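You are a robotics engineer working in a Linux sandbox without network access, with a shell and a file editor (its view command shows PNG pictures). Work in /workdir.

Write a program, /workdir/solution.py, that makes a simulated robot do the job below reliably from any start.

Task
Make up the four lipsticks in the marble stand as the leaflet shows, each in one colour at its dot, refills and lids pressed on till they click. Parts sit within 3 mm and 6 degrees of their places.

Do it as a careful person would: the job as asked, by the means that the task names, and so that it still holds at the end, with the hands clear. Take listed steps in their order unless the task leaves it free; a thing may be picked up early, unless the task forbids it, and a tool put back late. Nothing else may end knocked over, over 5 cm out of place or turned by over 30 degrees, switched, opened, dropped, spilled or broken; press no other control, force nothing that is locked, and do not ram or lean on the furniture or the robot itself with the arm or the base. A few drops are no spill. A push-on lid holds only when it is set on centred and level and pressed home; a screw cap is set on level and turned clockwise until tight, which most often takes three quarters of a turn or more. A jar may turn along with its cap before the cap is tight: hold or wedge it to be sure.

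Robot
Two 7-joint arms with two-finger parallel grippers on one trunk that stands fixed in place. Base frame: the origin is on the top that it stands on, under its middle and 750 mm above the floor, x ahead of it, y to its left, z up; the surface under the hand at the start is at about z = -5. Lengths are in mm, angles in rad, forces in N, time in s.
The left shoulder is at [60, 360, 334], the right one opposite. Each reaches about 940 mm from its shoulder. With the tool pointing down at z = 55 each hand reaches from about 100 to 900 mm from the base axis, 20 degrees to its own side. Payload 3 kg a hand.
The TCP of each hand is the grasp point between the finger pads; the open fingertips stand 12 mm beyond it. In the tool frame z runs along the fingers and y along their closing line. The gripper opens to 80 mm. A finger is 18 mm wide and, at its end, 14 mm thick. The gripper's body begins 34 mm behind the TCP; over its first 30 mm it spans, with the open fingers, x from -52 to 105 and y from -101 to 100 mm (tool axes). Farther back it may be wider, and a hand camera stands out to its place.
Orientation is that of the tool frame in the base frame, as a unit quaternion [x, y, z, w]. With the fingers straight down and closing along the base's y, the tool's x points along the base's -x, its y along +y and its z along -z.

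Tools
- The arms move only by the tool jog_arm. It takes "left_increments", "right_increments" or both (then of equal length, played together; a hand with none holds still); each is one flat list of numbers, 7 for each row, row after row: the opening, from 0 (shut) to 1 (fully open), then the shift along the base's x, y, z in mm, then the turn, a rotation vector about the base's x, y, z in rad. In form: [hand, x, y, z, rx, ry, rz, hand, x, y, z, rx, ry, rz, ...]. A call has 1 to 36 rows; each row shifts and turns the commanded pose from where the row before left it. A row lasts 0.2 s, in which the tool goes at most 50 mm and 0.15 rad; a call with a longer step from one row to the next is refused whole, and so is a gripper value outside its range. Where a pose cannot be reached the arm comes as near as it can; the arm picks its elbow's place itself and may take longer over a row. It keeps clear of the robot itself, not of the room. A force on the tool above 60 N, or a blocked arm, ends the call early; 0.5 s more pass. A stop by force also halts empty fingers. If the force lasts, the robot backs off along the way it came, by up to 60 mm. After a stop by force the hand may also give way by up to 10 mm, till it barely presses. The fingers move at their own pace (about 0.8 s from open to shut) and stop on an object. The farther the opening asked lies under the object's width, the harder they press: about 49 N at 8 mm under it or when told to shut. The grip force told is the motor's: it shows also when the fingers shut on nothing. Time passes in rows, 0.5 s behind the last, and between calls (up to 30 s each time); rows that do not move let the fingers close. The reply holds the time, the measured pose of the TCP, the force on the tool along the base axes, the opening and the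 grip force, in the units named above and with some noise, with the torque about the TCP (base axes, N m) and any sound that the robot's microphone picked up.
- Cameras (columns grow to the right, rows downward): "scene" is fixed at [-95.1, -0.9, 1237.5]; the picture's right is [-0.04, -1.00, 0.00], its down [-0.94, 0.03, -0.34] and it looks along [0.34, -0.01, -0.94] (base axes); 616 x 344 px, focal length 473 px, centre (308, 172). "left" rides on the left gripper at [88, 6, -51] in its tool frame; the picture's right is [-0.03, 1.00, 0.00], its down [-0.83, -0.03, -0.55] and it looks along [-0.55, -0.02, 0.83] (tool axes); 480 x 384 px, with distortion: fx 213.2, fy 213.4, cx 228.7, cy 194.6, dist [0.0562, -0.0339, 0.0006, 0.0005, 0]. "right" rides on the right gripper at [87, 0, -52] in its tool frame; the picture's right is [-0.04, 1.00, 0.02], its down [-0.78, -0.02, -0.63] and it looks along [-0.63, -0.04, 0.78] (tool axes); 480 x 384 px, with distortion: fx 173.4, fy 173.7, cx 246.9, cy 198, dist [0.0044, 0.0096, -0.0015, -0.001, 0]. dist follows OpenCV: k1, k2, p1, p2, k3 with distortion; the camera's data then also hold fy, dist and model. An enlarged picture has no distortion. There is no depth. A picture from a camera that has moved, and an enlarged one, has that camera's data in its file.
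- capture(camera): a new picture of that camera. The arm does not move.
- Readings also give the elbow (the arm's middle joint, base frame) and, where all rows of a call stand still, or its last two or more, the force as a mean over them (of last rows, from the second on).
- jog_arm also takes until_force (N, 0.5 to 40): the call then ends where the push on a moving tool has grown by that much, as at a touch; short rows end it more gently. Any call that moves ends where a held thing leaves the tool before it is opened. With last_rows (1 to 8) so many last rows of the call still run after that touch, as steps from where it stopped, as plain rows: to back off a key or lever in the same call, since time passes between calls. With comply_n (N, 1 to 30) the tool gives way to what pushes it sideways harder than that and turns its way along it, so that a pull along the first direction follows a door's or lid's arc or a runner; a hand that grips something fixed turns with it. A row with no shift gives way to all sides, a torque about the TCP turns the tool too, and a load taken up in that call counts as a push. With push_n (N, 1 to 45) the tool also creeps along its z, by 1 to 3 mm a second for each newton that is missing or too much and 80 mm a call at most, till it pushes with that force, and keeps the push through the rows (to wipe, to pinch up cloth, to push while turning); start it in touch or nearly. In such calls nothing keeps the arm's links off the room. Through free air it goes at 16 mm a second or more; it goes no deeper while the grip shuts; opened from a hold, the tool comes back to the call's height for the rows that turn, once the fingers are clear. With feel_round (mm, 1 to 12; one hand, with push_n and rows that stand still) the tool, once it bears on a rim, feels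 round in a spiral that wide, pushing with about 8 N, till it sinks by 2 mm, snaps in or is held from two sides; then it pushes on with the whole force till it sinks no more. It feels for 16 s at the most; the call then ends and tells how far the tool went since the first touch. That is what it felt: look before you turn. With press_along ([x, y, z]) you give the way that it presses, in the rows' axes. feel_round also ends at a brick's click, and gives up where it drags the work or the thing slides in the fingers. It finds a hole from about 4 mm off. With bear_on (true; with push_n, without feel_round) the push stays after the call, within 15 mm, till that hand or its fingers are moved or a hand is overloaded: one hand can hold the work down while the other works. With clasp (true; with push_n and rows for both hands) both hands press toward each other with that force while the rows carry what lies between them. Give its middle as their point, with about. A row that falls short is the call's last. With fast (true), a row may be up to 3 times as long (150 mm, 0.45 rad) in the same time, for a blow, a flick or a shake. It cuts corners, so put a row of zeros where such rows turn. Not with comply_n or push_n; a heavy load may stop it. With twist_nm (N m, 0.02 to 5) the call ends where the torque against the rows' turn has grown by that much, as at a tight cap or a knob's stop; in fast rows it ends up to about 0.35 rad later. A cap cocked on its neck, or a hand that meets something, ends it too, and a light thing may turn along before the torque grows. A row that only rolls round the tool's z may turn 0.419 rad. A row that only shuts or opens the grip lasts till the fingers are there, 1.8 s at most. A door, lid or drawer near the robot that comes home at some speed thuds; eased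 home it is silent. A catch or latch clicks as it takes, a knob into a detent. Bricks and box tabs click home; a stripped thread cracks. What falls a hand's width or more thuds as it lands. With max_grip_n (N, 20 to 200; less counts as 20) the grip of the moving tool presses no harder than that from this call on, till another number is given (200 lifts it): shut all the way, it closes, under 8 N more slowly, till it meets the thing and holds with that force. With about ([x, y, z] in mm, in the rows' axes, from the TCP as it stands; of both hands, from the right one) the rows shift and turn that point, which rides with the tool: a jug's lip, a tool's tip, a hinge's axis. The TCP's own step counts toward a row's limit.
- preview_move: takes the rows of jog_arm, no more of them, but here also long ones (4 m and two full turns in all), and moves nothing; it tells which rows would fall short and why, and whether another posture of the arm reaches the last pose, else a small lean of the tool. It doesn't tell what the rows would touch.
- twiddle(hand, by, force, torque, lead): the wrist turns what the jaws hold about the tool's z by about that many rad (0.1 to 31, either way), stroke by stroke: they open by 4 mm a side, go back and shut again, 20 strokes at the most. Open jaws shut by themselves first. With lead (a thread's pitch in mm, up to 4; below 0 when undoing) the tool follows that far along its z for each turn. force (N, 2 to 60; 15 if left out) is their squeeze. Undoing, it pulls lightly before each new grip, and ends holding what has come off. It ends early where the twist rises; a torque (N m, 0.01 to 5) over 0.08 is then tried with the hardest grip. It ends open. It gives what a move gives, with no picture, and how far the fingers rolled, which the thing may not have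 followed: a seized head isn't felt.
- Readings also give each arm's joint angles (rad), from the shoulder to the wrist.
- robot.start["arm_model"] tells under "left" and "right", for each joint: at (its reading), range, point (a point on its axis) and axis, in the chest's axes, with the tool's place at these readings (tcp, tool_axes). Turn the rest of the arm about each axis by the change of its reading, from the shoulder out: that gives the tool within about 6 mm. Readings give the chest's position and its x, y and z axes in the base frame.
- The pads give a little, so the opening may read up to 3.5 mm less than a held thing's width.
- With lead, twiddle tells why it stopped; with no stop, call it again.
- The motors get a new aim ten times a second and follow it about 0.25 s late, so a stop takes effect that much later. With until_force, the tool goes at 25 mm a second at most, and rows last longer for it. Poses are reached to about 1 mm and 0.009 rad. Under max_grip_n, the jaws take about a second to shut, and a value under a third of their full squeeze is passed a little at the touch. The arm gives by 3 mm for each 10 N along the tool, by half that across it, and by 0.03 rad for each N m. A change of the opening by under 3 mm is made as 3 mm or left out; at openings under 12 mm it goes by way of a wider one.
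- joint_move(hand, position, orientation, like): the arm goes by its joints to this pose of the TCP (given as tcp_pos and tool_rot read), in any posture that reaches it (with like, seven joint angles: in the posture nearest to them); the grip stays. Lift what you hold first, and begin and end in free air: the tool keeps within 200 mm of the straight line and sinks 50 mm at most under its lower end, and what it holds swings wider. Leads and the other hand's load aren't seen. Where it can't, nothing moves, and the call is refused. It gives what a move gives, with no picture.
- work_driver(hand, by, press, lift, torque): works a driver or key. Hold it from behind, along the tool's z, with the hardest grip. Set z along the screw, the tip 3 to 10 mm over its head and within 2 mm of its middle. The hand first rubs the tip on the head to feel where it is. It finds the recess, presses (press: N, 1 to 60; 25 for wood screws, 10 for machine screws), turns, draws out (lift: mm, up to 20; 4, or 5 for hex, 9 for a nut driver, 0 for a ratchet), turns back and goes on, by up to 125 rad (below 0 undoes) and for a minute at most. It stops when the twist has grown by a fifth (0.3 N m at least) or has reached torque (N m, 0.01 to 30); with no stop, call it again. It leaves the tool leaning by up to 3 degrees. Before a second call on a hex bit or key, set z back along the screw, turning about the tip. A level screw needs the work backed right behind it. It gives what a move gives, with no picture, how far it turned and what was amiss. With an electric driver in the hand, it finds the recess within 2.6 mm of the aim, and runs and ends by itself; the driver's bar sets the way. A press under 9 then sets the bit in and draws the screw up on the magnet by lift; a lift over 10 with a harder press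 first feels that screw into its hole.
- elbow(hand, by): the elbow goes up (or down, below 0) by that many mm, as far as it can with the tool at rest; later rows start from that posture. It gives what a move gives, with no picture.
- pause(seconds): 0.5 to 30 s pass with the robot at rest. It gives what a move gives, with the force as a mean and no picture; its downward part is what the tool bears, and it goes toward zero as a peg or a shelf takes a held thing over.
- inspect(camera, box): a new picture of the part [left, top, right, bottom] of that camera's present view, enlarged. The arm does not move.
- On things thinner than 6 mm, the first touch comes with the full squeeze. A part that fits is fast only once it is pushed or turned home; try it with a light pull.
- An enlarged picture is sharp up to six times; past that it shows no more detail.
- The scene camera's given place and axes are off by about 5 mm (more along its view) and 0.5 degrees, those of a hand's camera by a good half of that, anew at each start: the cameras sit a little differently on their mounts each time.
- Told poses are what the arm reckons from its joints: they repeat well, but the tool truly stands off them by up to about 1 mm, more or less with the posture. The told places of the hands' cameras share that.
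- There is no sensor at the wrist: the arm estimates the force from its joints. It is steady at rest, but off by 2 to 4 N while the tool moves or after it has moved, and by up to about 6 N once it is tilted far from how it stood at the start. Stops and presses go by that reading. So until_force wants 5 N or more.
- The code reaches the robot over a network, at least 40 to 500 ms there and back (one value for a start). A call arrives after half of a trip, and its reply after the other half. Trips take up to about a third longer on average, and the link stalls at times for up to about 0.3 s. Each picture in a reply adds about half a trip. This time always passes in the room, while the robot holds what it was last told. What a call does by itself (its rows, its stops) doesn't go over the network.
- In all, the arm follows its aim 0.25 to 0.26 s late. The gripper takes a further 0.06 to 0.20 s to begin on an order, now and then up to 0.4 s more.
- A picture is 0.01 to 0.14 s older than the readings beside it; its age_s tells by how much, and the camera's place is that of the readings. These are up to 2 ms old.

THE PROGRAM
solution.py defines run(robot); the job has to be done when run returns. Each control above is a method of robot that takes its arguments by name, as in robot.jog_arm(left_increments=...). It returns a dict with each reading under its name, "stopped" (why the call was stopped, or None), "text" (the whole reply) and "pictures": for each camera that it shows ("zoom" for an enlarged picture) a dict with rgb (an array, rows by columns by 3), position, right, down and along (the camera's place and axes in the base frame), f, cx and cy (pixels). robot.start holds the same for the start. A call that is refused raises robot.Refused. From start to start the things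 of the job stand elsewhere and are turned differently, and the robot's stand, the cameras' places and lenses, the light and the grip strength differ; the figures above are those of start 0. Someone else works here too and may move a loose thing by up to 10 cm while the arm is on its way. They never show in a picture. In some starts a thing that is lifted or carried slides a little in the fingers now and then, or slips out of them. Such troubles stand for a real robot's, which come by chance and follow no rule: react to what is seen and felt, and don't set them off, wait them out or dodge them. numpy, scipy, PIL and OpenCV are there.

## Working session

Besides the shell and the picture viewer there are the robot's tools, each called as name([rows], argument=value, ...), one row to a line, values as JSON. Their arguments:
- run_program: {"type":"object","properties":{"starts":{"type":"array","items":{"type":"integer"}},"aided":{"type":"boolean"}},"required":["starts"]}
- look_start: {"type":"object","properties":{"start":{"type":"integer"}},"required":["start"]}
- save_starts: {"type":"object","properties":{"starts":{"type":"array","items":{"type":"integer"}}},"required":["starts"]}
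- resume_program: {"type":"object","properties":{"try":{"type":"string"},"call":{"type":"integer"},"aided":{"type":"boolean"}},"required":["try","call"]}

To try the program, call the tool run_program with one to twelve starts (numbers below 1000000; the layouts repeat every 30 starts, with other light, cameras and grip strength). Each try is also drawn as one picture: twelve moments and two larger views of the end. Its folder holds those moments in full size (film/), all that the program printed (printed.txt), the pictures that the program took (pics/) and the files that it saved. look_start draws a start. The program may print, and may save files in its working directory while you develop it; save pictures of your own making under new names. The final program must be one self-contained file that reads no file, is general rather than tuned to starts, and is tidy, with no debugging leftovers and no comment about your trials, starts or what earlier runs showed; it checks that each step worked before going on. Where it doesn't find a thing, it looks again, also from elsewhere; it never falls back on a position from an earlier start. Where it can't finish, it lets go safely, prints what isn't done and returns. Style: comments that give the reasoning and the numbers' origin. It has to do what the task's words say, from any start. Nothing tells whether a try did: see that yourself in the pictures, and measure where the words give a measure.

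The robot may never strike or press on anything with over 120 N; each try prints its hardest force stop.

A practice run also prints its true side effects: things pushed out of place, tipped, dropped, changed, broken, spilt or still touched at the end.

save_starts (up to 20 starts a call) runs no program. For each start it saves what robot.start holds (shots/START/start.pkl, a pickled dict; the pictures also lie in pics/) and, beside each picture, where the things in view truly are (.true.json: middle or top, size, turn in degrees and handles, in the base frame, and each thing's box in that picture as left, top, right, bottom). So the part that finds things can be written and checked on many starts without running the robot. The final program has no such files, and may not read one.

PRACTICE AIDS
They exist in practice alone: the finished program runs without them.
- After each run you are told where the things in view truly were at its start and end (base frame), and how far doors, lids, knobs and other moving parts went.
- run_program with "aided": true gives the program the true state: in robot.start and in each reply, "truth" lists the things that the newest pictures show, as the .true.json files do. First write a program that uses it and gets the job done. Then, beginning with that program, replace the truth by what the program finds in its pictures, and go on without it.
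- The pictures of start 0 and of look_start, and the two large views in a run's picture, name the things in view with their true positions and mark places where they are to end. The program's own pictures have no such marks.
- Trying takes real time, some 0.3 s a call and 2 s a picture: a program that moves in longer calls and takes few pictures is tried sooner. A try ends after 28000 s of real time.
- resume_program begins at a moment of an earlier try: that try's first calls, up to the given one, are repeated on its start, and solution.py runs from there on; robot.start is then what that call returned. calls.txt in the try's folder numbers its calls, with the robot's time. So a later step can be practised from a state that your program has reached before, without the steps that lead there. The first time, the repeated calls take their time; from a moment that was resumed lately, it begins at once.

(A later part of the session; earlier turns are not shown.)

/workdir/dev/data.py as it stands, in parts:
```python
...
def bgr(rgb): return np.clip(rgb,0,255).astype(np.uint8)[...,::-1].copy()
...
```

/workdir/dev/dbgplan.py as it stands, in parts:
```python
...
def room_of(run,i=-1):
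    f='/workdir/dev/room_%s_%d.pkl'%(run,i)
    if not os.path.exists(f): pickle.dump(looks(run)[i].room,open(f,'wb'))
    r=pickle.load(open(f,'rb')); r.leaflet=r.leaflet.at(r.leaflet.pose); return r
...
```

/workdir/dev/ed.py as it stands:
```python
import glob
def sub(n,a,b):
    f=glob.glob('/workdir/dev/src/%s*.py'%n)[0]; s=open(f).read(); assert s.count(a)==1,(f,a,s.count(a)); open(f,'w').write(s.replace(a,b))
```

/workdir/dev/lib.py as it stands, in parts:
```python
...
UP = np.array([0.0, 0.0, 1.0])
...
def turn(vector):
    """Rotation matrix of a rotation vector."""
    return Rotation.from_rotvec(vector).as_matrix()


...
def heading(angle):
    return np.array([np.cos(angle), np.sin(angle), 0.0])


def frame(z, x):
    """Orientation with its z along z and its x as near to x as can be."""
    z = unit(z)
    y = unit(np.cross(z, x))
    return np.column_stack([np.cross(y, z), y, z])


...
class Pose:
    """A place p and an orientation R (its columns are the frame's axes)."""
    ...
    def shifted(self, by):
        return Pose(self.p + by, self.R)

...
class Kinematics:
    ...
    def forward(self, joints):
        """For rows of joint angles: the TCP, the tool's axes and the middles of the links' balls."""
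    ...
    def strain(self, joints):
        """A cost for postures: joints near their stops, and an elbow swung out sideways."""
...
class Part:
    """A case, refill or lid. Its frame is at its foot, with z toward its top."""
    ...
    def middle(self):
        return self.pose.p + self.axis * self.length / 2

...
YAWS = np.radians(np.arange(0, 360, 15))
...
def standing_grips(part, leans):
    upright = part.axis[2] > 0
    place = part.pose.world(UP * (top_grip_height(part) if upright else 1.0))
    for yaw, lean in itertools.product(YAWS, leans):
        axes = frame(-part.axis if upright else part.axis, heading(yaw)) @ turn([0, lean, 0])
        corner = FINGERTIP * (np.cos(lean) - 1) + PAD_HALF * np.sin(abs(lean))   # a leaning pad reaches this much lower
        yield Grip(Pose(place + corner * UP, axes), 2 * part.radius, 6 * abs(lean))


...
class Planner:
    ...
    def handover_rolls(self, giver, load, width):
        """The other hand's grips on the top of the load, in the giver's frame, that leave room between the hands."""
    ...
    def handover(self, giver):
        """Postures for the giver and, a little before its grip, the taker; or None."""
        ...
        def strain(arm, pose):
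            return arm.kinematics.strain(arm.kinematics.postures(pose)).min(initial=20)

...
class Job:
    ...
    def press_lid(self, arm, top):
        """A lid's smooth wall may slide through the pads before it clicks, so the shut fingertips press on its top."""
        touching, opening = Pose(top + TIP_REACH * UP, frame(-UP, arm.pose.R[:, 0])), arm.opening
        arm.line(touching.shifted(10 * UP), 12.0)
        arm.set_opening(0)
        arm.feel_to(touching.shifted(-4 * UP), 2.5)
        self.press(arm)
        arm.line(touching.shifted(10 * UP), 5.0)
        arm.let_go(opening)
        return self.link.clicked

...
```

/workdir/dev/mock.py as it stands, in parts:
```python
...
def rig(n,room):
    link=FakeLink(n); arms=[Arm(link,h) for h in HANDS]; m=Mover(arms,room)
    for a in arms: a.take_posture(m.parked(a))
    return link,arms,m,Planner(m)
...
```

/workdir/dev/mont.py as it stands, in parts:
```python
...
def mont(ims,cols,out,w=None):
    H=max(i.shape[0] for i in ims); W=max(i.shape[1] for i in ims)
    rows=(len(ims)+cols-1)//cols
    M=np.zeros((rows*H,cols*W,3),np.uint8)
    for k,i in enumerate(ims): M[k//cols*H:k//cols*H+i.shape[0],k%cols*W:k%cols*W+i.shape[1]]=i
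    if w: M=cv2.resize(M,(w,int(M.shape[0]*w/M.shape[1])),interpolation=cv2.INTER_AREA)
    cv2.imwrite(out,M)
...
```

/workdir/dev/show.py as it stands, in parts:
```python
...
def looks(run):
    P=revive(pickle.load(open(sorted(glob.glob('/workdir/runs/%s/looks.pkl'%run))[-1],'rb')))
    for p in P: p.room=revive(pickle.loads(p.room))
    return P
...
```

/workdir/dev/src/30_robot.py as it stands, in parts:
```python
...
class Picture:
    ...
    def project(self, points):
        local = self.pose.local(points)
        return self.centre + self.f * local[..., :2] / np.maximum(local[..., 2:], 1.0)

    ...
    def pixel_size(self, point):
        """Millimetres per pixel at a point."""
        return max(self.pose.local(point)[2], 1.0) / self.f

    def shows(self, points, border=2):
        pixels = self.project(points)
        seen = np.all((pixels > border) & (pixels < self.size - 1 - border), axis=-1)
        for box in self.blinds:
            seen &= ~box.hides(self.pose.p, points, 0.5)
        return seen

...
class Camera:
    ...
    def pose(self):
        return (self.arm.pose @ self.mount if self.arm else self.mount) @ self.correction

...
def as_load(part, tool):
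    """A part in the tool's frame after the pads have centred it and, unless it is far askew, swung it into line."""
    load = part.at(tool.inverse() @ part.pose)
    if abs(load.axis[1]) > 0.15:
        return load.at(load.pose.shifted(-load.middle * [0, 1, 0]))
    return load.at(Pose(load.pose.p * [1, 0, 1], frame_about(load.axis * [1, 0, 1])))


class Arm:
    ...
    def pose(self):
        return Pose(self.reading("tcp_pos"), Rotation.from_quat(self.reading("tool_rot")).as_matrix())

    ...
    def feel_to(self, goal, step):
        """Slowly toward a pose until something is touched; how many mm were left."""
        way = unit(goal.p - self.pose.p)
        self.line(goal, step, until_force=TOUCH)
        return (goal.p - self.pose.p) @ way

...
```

```bash
cd /workdir/dev; cat show.py why.py | head -90; cat src/70*
```

```text
from data import *
import lib
def revive(o):
    if isinstance(o,dict) and '__c' in o:
        x=object.__new__(getattr(lib,o['__c'])); x.__dict__.update({k:np.float32(v) if k=='rgb' else revive(v) for k,v in o.items() if k!='__c'}); return x
    if isinstance(o,(list,tuple)): return type(o)(revive(v) for v in o)
    if isinstance(o,dict): return {k:revive(v) for k,v in o.items()}
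    return o
def looks(run):
    P=revive(pickle.load(open(sorted(glob.glob('/workdir/runs/%s/looks.pkl'%run))[-1],'rb')))
    for p in P: p.room=revive(pickle.loads(p.room))
    return P
def draw(p):
    im=bgr(p.rgb); last={}
    for t,s,_ in p.fits: last[str(t) if isinstance(t,Part) else type(t)]=(t,s)
    for t,s in last.values(): im=overlay(p,t,screens=s,im=im)
    cv2.putText(im,str(p.number),(5,25),0,.8,(0,255,255),2); return im
if __name__=='__main__':
    P=looks(sys.argv[1]); ids=[int(i) for i in sys.argv[2].split(',')]; c=min(len(ids),4)
    mont([draw(P[i]) for i in ids],c,'/workdir/dev/a.png',int(sys.argv[3]) if len(sys.argv)>3 else 360*c)
from data import *
def why(m,arm,goal):
    start=arm.joints; print('start',start,'\ngoal ',goal,'\npartner',m.partner(arm).joints,m.partner(arm).pose.p,'z',m.partner(arm).pose.R[:,2],'x',m.partner(arm).pose.R[:,0])
    joints=np.linspace(start,goal,int(np.abs(goal-start).max()/0.06)+3); places,axes,balls=arm.kinematics.forward(joints); hand=Hand(arm,places,axes,arm.opening,arm.load)
    print('goal pose',places[-1],'z',axes[-1][:,2],'x',axes[-1][:,0])
    np.set_printoptions(precision=0)
    print('room',m.room_gap(hand)); print('robot',m.robot_gap(arm,joints,arm.opening,arm.load)); print('floor',hand.lowest()-m.room.table-45)
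    if m.partner(arm).load: print('load',hand.gap([],m.partner(arm).held.surface()))
    np.set_printoptions(precision=2)
_t=Mover.travel
def t(m,arm,goal):
    try: _t(m,arm,goal)
    except Setback: why(m,arm,goal); raise
Mover.travel=t


# ------------------------------------------------------ reaching and travelling

# The robot's own fixed parts: the head's round foot, its bar and mast, and the arms' base plates.
TRUNK = [Box.between((-54, -32, -20), (54, 32, 68)), Box.between((-40, -54, -20), (40, 54, 68)),
         Box.between((-115, -23, 88), (73, 23, 113)), Box.between((-100, -20, 110), (15, 20, 1000)),
         Box.between((-105, 258, -20), (162, 455, 0)), Box.between((-105, -455, -20), (162, -258, 0))]
TRAVEL_GAP = 12.0     # kept from everything in moves by the joints
TRAVEL_FLOOR = 45.0   # with that gap, it clears an upright lid that was put down unseen
LINK_GAP = 8.0        # always kept between the robot's parts, whose shapes are known only roughly
# The robot's own check keeps about this much from the other arm's fixed base, and from its links.
ARM_GAPS = np.where(np.arange(len(BALLS)) < 3, 13.0, 28.0)


def least(distances, count):
    """For each of count poses, the smallest of all its distances."""
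    return np.min([np.full(count, 200.0)] + [d.reshape(count, -1).min(axis=1) for d in distances if d.size], axis=0)


class Hand:
    """The shape of a gripper at some opening, with what it holds, at a row of poses."""

    def __init__(self, arm, places, axes, opening, load=None):
        self.places, self.axes = np.reshape(places, (-1, 3)), np.reshape(axes, (-1, 3, 3))
        self.fingers, self.body, self.loads = finger_boxes(opening), arm.body, [load] if load else []
        tips = np.vstack([finger_points(round(opening))] + [part.surface() for part in self.loads])
        # The body's shape is known less well than the fingers', so it gets 3 mm more room.
        self.extra = np.repeat([0.0, 3.0], [len(tips), len(arm.body_points)])
        self.points = np.vstack([tips, arm.body_points]) @ self.axes.transpose(0, 2, 1) + self.places[:, None]

    def gap(self, boxes, points=np.zeros((0, 3)), radii=0.0):
        """Per pose, the free room between the hand and some boxes and points (or balls)."""
        local = (points - self.places[:, None]) @ self.axes
        return least([box.distance(self.points) - self.extra for box in boxes if box.distance(self.places).min() < 220]
                     + [solid.distance(local) - radii for solid in self.fingers + self.loads]
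                     + [box.distance(local) - radii - 3.0 for box in self.body], len(self.places))

    def gap_to(self, other):
        """The same, to another hand at one pose."""
        pose = Pose(other.places[0], other.axes[0])
        boxes = [box.carried(pose) for box in other.fingers + other.body]
        return self.gap(boxes, np.vstack([box.edges() for box in boxes]))

    def lowest(self):
        return (self.points[..., 2] - self.extra).min(axis=1)


@functools.lru_cache(maxsize=None)
def finger_points(opening):
    return np.vstack([box.edges(4) for box in finger_boxes(opening)])


def downward(place, yaw):
    """The tool pointing down, its camera looking toward that yaw."""
    return Pose(place, frame(-UP, -heading(yaw)))


def backed(pose, distance):
    return pose.shifted(-distance * pose.R[:, 2])


class Mover:
    """Finds postures and ways for the arms that keep clear of the room and of each other."""

    def __init__(self, arms, room):
        self.arms, self.room = arms, room
        self.chance = np.random.default_rng(0)

    def partner(self, arm):
        return next(other for other in self.arms if other is not arm)

    def fixtures(self):
        return TRUNK + self.room.blocks() + ([self.room.wall()] if self.room.leaflet else [])

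    def room_gap(self, hand, but=()):
        points = np.vstack([box.edges() for box in self.fixtures()] + [part.surface() for part in self.room.parts(but)])
        near = np.linalg.norm(points - hand.places[:, None], axis=-1).min(axis=0) < 170
        return hand.gap(self.fixtures(), points[near])

    def robot_gap(self, arm, joints, opening, load=None, partner_joints=None):
        """Per posture, the room left to the robot's other parts, and between the links and the room."""
        partner = self.partner(arm)
        places, axes, balls = arm.kinematics.forward(joints)
        place, axis, (others,) = partner.kinematics.forward(partner.joints if partner_joints is None else partner_joints)
        hand, other = Hand(arm, places, axes, opening, load), Hand(partner, place, axis, partner.opening)
        radii, wide = BALL_RADII + LINK_GAP, BALL_RADII + ARM_GAPS
        gaps = [hand.gap_to(other), hand.gap([], others, wide), hand.gap([], balls[:, :7], radii[:7]),
                np.linalg.norm(balls[:, :, None] - others, axis=-1) - BALL_RADII[:, None] - wide,
                np.linalg.norm(balls[:, 11:, None] - balls[:, None, :5], axis=-1) - radii[11:, None] - BALL_RADII[:5],
                balls[:, 6:, 2] - radii[6:] - self.room.table - TRAVEL_FLOOR]
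        gaps += [box.distance(balls[:, 6:]) - radii[6:] for box in self.fixtures()]
        gaps += [box.carried(Pose(place[0], axis[0])).distance(balls) - wide for box in partner.body]
        return least(gaps, len(places))

    def reach(self, arm, poses, opening, partner_joints=None, limit=np.inf):
        """The best posture for the first pose from which straight moves lead to the others, and its cost."""
        postures = [arm.kinematics.postures(pose) for pose in poses]
        if not all(map(len, postures)):
            return None, np.inf
        first = postures[0]
        chain = [later[np.argmin(np.linalg.norm(first[:, None] - later, axis=-1), axis=1)] for later in postures]
        jump = np.max([np.abs(later - first).max(axis=1) for later in chain], axis=0)
        costs = (np.max([arm.kinematics.strain(later) for later in chain], axis=0) + 10 * ramp(jump, 0.4, 0.9)
                 + 0.05 * np.abs(first - arm.joints).sum(axis=1))
        for k in np.argsort(costs)[:60:3]:
            if costs[k] > min(limit, 9.0):
                break
            if self.robot_gap(arm, np.array([later[k] for later in chain]), opening, None, partner_joints).min() > 2:
                return first[k], costs[k]
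        return None, np.inf

    def is_clear(self, arm, way, tight):
        """Whether the arm can pass through a list of postures. It may have little room at those in tight."""
        def gaps_at(joints):
            hand = Hand(arm, *arm.kinematics.forward(joints)[:2], arm.opening, arm.load)
            # Until the leaflet has been found, the hands keep above its greatest height.
            floor = self.room.table + (TRAVEL_FLOOR if self.room.leaflet else 320)
            gaps = [self.room_gap(hand), self.robot_gap(arm, joints, arm.opening, arm.load) + LINK_GAP / 2, hand.lowest() - floor]
            if self.partner(arm).load:
                gaps.append(hand.gap([], self.partner(arm).held.surface()))
            return np.min(gaps, axis=0), hand.points

        for start, end in zip(way, way[1:]):
            gaps, points = gaps_at(np.vstack([tight, np.linspace(start, end, int(np.abs(end - start).max() / 0.06) + 3)]))
            # Next to a tight posture, the gap need only grow with the distance from it.
            needed = [gaps[k] - 1.5 + 0.04 * np.linalg.norm(points - points[k], axis=-1).max(axis=1) for k in range(len(tight))]
            if np.any(gaps < np.minimum(TRAVEL_GAP, np.min(needed, axis=0))):
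                return False
        return True

    def raised(self, arm, joints, lift):
        places, axes, _ = arm.kinematics.forward(joints)
        postures = arm.kinematics.postures(Pose(places[0] + lift * UP, axes[0]))
        return min(postures, key=lambda posture: np.linalg.norm(posture - joints), default=joints)

    def find_way(self, arm, goal):
        """Straight or over the things if that is clear; else ways grow from both ends until two meet."""
        ends = [arm.joints, goal]
        if self.is_clear(arm, ends, ends):
            return ends
        for lift in (50, 130):
            above = [self.raised(arm, joints, lift) for joints in ends]
            for detour in (above[1:], above[:1], above):
                if self.is_clear(arm, [arm.joints, *detour, goal], ends):
                    return [arm.joints, *detour, goal]
        trees = [[[joints]] for joints in ends]
        for attempt in range(600):
            side = attempt % 2
            aim = self.chance.dirichlet((1, 1, 1)) @ [*ends, self.parked(arm)] + self.chance.normal(0, 0.3 + attempt / 600, 7)
            aim = np.clip(aim, arm.kinematics.low + 0.1, arm.kinematics.high - 0.1)
            way = min(trees[side], key=lambda way: np.linalg.norm(way[-1] - aim))
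            way = [*way, way[-1] + (aim - way[-1]) * min(1, 0.6 / np.linalg.norm(aim - way[-1]))]
            if self.is_clear(arm, way[-2:], ends):
                trees[side].append(way)
                rest = min(trees[1 - side], key=lambda rest: np.linalg.norm(rest[-1] - way[-1]))
                if self.is_clear(arm, [way[-1], rest[-1]], ends):
                    return rest + way[::-1] if side else way + rest[::-1]
        raise Setback(f"the {arm.hand} arm finds no clear way")

    def travel(self, arm, goal):
        way = self.find_way(arm, goal)
        for start, end in zip(way, way[1:]):
            # joint_move keeps the tool near a straight line, so a wide arc is given to it in pieces.
            places = arm.kinematics.forward(np.linspace(start, end, 9))[0]
            bulge = np.linalg.norm(places - np.linspace(places[0], places[-1], 9), axis=1).max()
            for joints in np.linspace(start, end, int(np.sqrt(bulge / 35)) + 2)[1:]:
                if np.abs(joints - arm.joints).max() > 0.004:
                    arm.take_posture(joints)

    @staticmethod
    @functools.lru_cache(maxsize=None)
    def parked(arm):
        """High up before its own shoulder: out of the scene camera's view of the table and of the other arm's way."""
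        postures = arm.kinematics.postures(downward([400, 0.9 * arm.kinematics.shoulder[1], 620], 0))
        return postures[np.argmin(arm.kinematics.strain(postures))]

    def park(self, *arms):
        for arm in arms:
            if np.abs(arm.joints - self.parked(arm)).max() > 0.1:
                self.travel(arm, self.parked(arm))

    def choose(self, options, but=(), limit=np.inf):
        """The cheapest option that hand and arm have room for, or None.

        Sets its posture, for the first of its poses, and the widest of its openings that fits.
        """
        best, best_cost = None, limit
        rests = {arm: self.parked(self.partner(arm)) for arm in self.arms}
        for option in sorted(options, key=lambda option: option.cost):
            if option.cost + 0.3 > best_cost:
                break
            places, axes = [pose.p for pose in option.poses], [pose.R for pose in option.poses]
            rooms = []
            for play in option.plays:
                hand = Hand(option.arm, places, axes, option.width + 2 * play)
                gap = self.room_gap(hand, but).min() if hand.lowest().min() > self.room.table else -1
                rooms.append((gap >= 1, min(gap, play) + 0.2 * play, min(gap, play), play))
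                if gap >= play - 1 or gap < -8:
                    break
            fits, _, gap, play = max(rooms)
            cost = option.cost + 5 * ramp(gap, 5, 0) ** 2
            if not fits or cost > best_cost:
                continue
            option.opening = option.width + 2 * play
            option.posture, effort = self.reach(option.arm, option.poses, option.opening, rests[option.arm], best_cost - cost)
            cost += effort
            if cost < best_cost and option.sequel:
                cost += option.sequel()
            if cost < best_cost:
                best, best_cost = option, cost
        if best:
            best.cost = best_cost
        return best

    def go(self, option):
        self.park(self.partner(option.arm))
        self.travel(option.arm, option.posture)


@dataclasses.dataclass
class Option:
    """One way of doing something with a hand: the poses it passes in straight moves, and its price."""

    arm: Arm
    poses: list
    cost: float = 0.0
    width: float = 0.0          # of what is between the fingers
    plays: tuple = (20.0,)      # room beside it on either side, the most wanted first
    sequel: object = None       # a function that prices what has to follow
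    grip: tuple = None
    opening: float = None
    posture: np.ndarray = None
```

```bash
cd /workdir/dev; cat > u1.py <<'E'
from dbgplan import *
room=room_of('039_start2',259); link,arms,m,pl=rig(2,room); part=room.loose[('lid',0)]; print(part.middle,part.axis,part.scale)
for kind in ('lid','case'):
  p=Part(kind,0,None,part.scale); p.pose=Pose([*part.middle[:2],room.table+p.length],part.pose.R)
  for lean in (0,12,24,36,48,60,-24,-36,-48,-60):
    g=next(standing_grips(p,np.radians([lean]))); load=as_load(p,g.pose); a=arms[0]; a.load=load; link.readings['left_opening']=22
    r=pl.handover_rolls(a,load,22); t=time.time(); h=pl.handover(a) if r else None
    print(kind,lean,len(r),h is not None,'%.1f'%(time.time()-t), '' if h is None else [ (x.kinematics.forward(q)[0][0].round(),x.kinematics.forward(q)[1][0][:,2].round(1),x.kinematics.strain(q[None]).round(1)) for x,q in zip(arms,h)])
E
python3 u1.py
```

```text
[ 468.63 -202.5    23.2 ] [ 0.  0. -1.] 1.00614008464321
lid 0 12 False 4.6 
lid 12 12 False 4.6 
lid 24 12 True 1.2 [(array([460., -44., 219.]), array([-0. , -0.9, -0.4]), array([0.5])), (array([ 460., -148.,  219.]), array([ 0.,  1., -0.]), array([0.1]))]
lid 36 12 True 1.1 [(array([447., -47., 219.]), array([ 0.4, -0.7, -0.6]), array([0.3])), (array([ 497., -139.,  219.]), array([-0.5,  0.9, -0. ]), array([0.1]))]
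lid 48 12 True 1.1 [(array([460.,  96., 219.]), array([-0. , -0.7, -0.7]), array([0.1])), (array([460.,  -8., 219.]), array([0., 1., 0.]), array([0.2]))]
lid 60 12 True 1.0 [(array([449.,  90., 138.]), array([ 0.4, -0.7, -0.6]), array([0.3])), (array([494.,   8., 183.]), array([-0.4,  0.8, -0.4]), array([0.1]))]
lid -24 12 True 1.4 [(array([460., -44., 219.]), array([ 0. , -0.9, -0.4]), array([0.4])), (array([ 460., -148.,  219.]), array([-0.,  1.,  0.]), array([0.1]))]
lid -36 12 True 1.1 [(array([380.,  94., 138.]), array([-0. , -1. , -0.2]), array([0.5])), (array([380.,  -0., 183.]), array([ 0. ,  0.9, -0.4]), array([0.2]))]
lid -48 12 True 1.1 [(array([460.,  96., 219.]), array([ 0. , -0.7, -0.7]), array([0.1])), (array([460.,  -8., 219.]), array([0., 1., 0.]), array([0.2]))]
lid -60 10 True 0.9 [(array([449.,  90., 138.]), array([ 0.4, -0.7, -0.6]), array([0.2])), (array([494.,   8., 183.]), array([-0.4,  0.8, -0.4]), array([0.1]))]
case 0 12 False 4.6 
case 12 12 False 4.4 
case 24 12 True 1.1 [(array([460., -50., 219.]), array([-0. , -0.9, -0.4]), array([0.1])), (array([ 460., -146.,  219.]), array([-0.,  1.,  0.]), array([0.1]))]
case 36 12 True 1.0 [(array([450., -52., 219.]), array([ 0.4, -0.7, -0.6]), array([0.5])), (array([ 496., -137.,  219.]), array([-0.5,  0.9,  0. ]), array([0.1]))]
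case 48 12 True 1.0 [(array([460.,  90., 219.]), array([ 0. , -0.7, -0.7]), array([0.1])), (array([460.,  -6., 219.]), array([0., 1., 0.]), array([0.2]))]
case 60 12 True 1.0 [(array([452.,  85., 141.]), array([ 0.4, -0.7, -0.6]), array([0.3])), (array([493.,  10., 182.]), array([-0.4,  0.8, -0.4]), array([0.1]))]
case -24 12 True 1.5 [(array([460., -50., 219.]), array([ 0. , -0.9, -0.4]), array([0.2])), (array([ 460., -146.,  219.]), array([-0.,  1.,  0.]), array([0.1]))]
case -36 12 True 1.0 [(array([380.,  88., 140.]), array([ 0. , -1. , -0.2]), array([0.4])), (array([380.,   1., 182.]), array([-0. ,  0.9, -0.4]), array([0.2]))]
case -48 12 True 1.0 [(array([460.,  90., 219.]), array([-0. , -0.7, -0.7]), array([0.1])), (array([460.,  -6., 219.]), array([0., 1., 0.]), array([0.2]))]
case -60 5 True 0.6 [(array([380.,  83., 135.]), array([ 0. , -1. , -0.2]), array([0.4])), (array([380.,  17., 204.]), array([-0. ,  0.7, -0.7]), array([0.7]))]
```

```bash
cd /workdir/dev; python3 - <<'E'
from ed import sub
sub('75','''    for yaw, lean in itertools.product(YAWS, leans):
        axes = frame(-part.axis if upright else part.axis, heading(yaw)) @ turn([0, lean, 0])
''','''    # An upturned part is taken at a slant, so that neither hand has to point upward at the handover.
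    for yaw, lean in itertools.product(YAWS, leans if upright else leans[np.abs(leans) > 0.35]):
        axes = frame(-part.axis if upright else part.axis, heading(yaw)) @ turn([0, lean, 0])
''')
sub('90','''        arm.feel_to(touching.shifted(-4 * UP), 2.5)
''','''        arm.feel_to(touching.shifted(-4 * UP), 1.2)
''')
E
cat > u2.py <<'E'
from show import *
P=looks('039_start2')
L=open('/workdir/runs/039_start2/log.txt').read().splitlines()
ims=[]
for p in P[150:262]:
    q=np.array([469.,-203,23])
    if p.shows(q[None])[0] and 'red lid' not in [str(x) for x in p.room.loose.values()] and p.call>820:
        c=p.project(q); s=40/p.pixel_size(q)
        im=cv2.resize(cv2.getRectSubPix(bgr(p.rgb),(int(2*s),int(2*s)),tuple(c)),(240,240)); cv2.putText(im,'%d %s'%(p.number,p.cam),(5,20),0,.6,(0,255,255),2); ims.append(im)
print(len(ims)); mont(ims[:12],6,'a.png',1440)
E
python3 u2.py
```

```text
13
```

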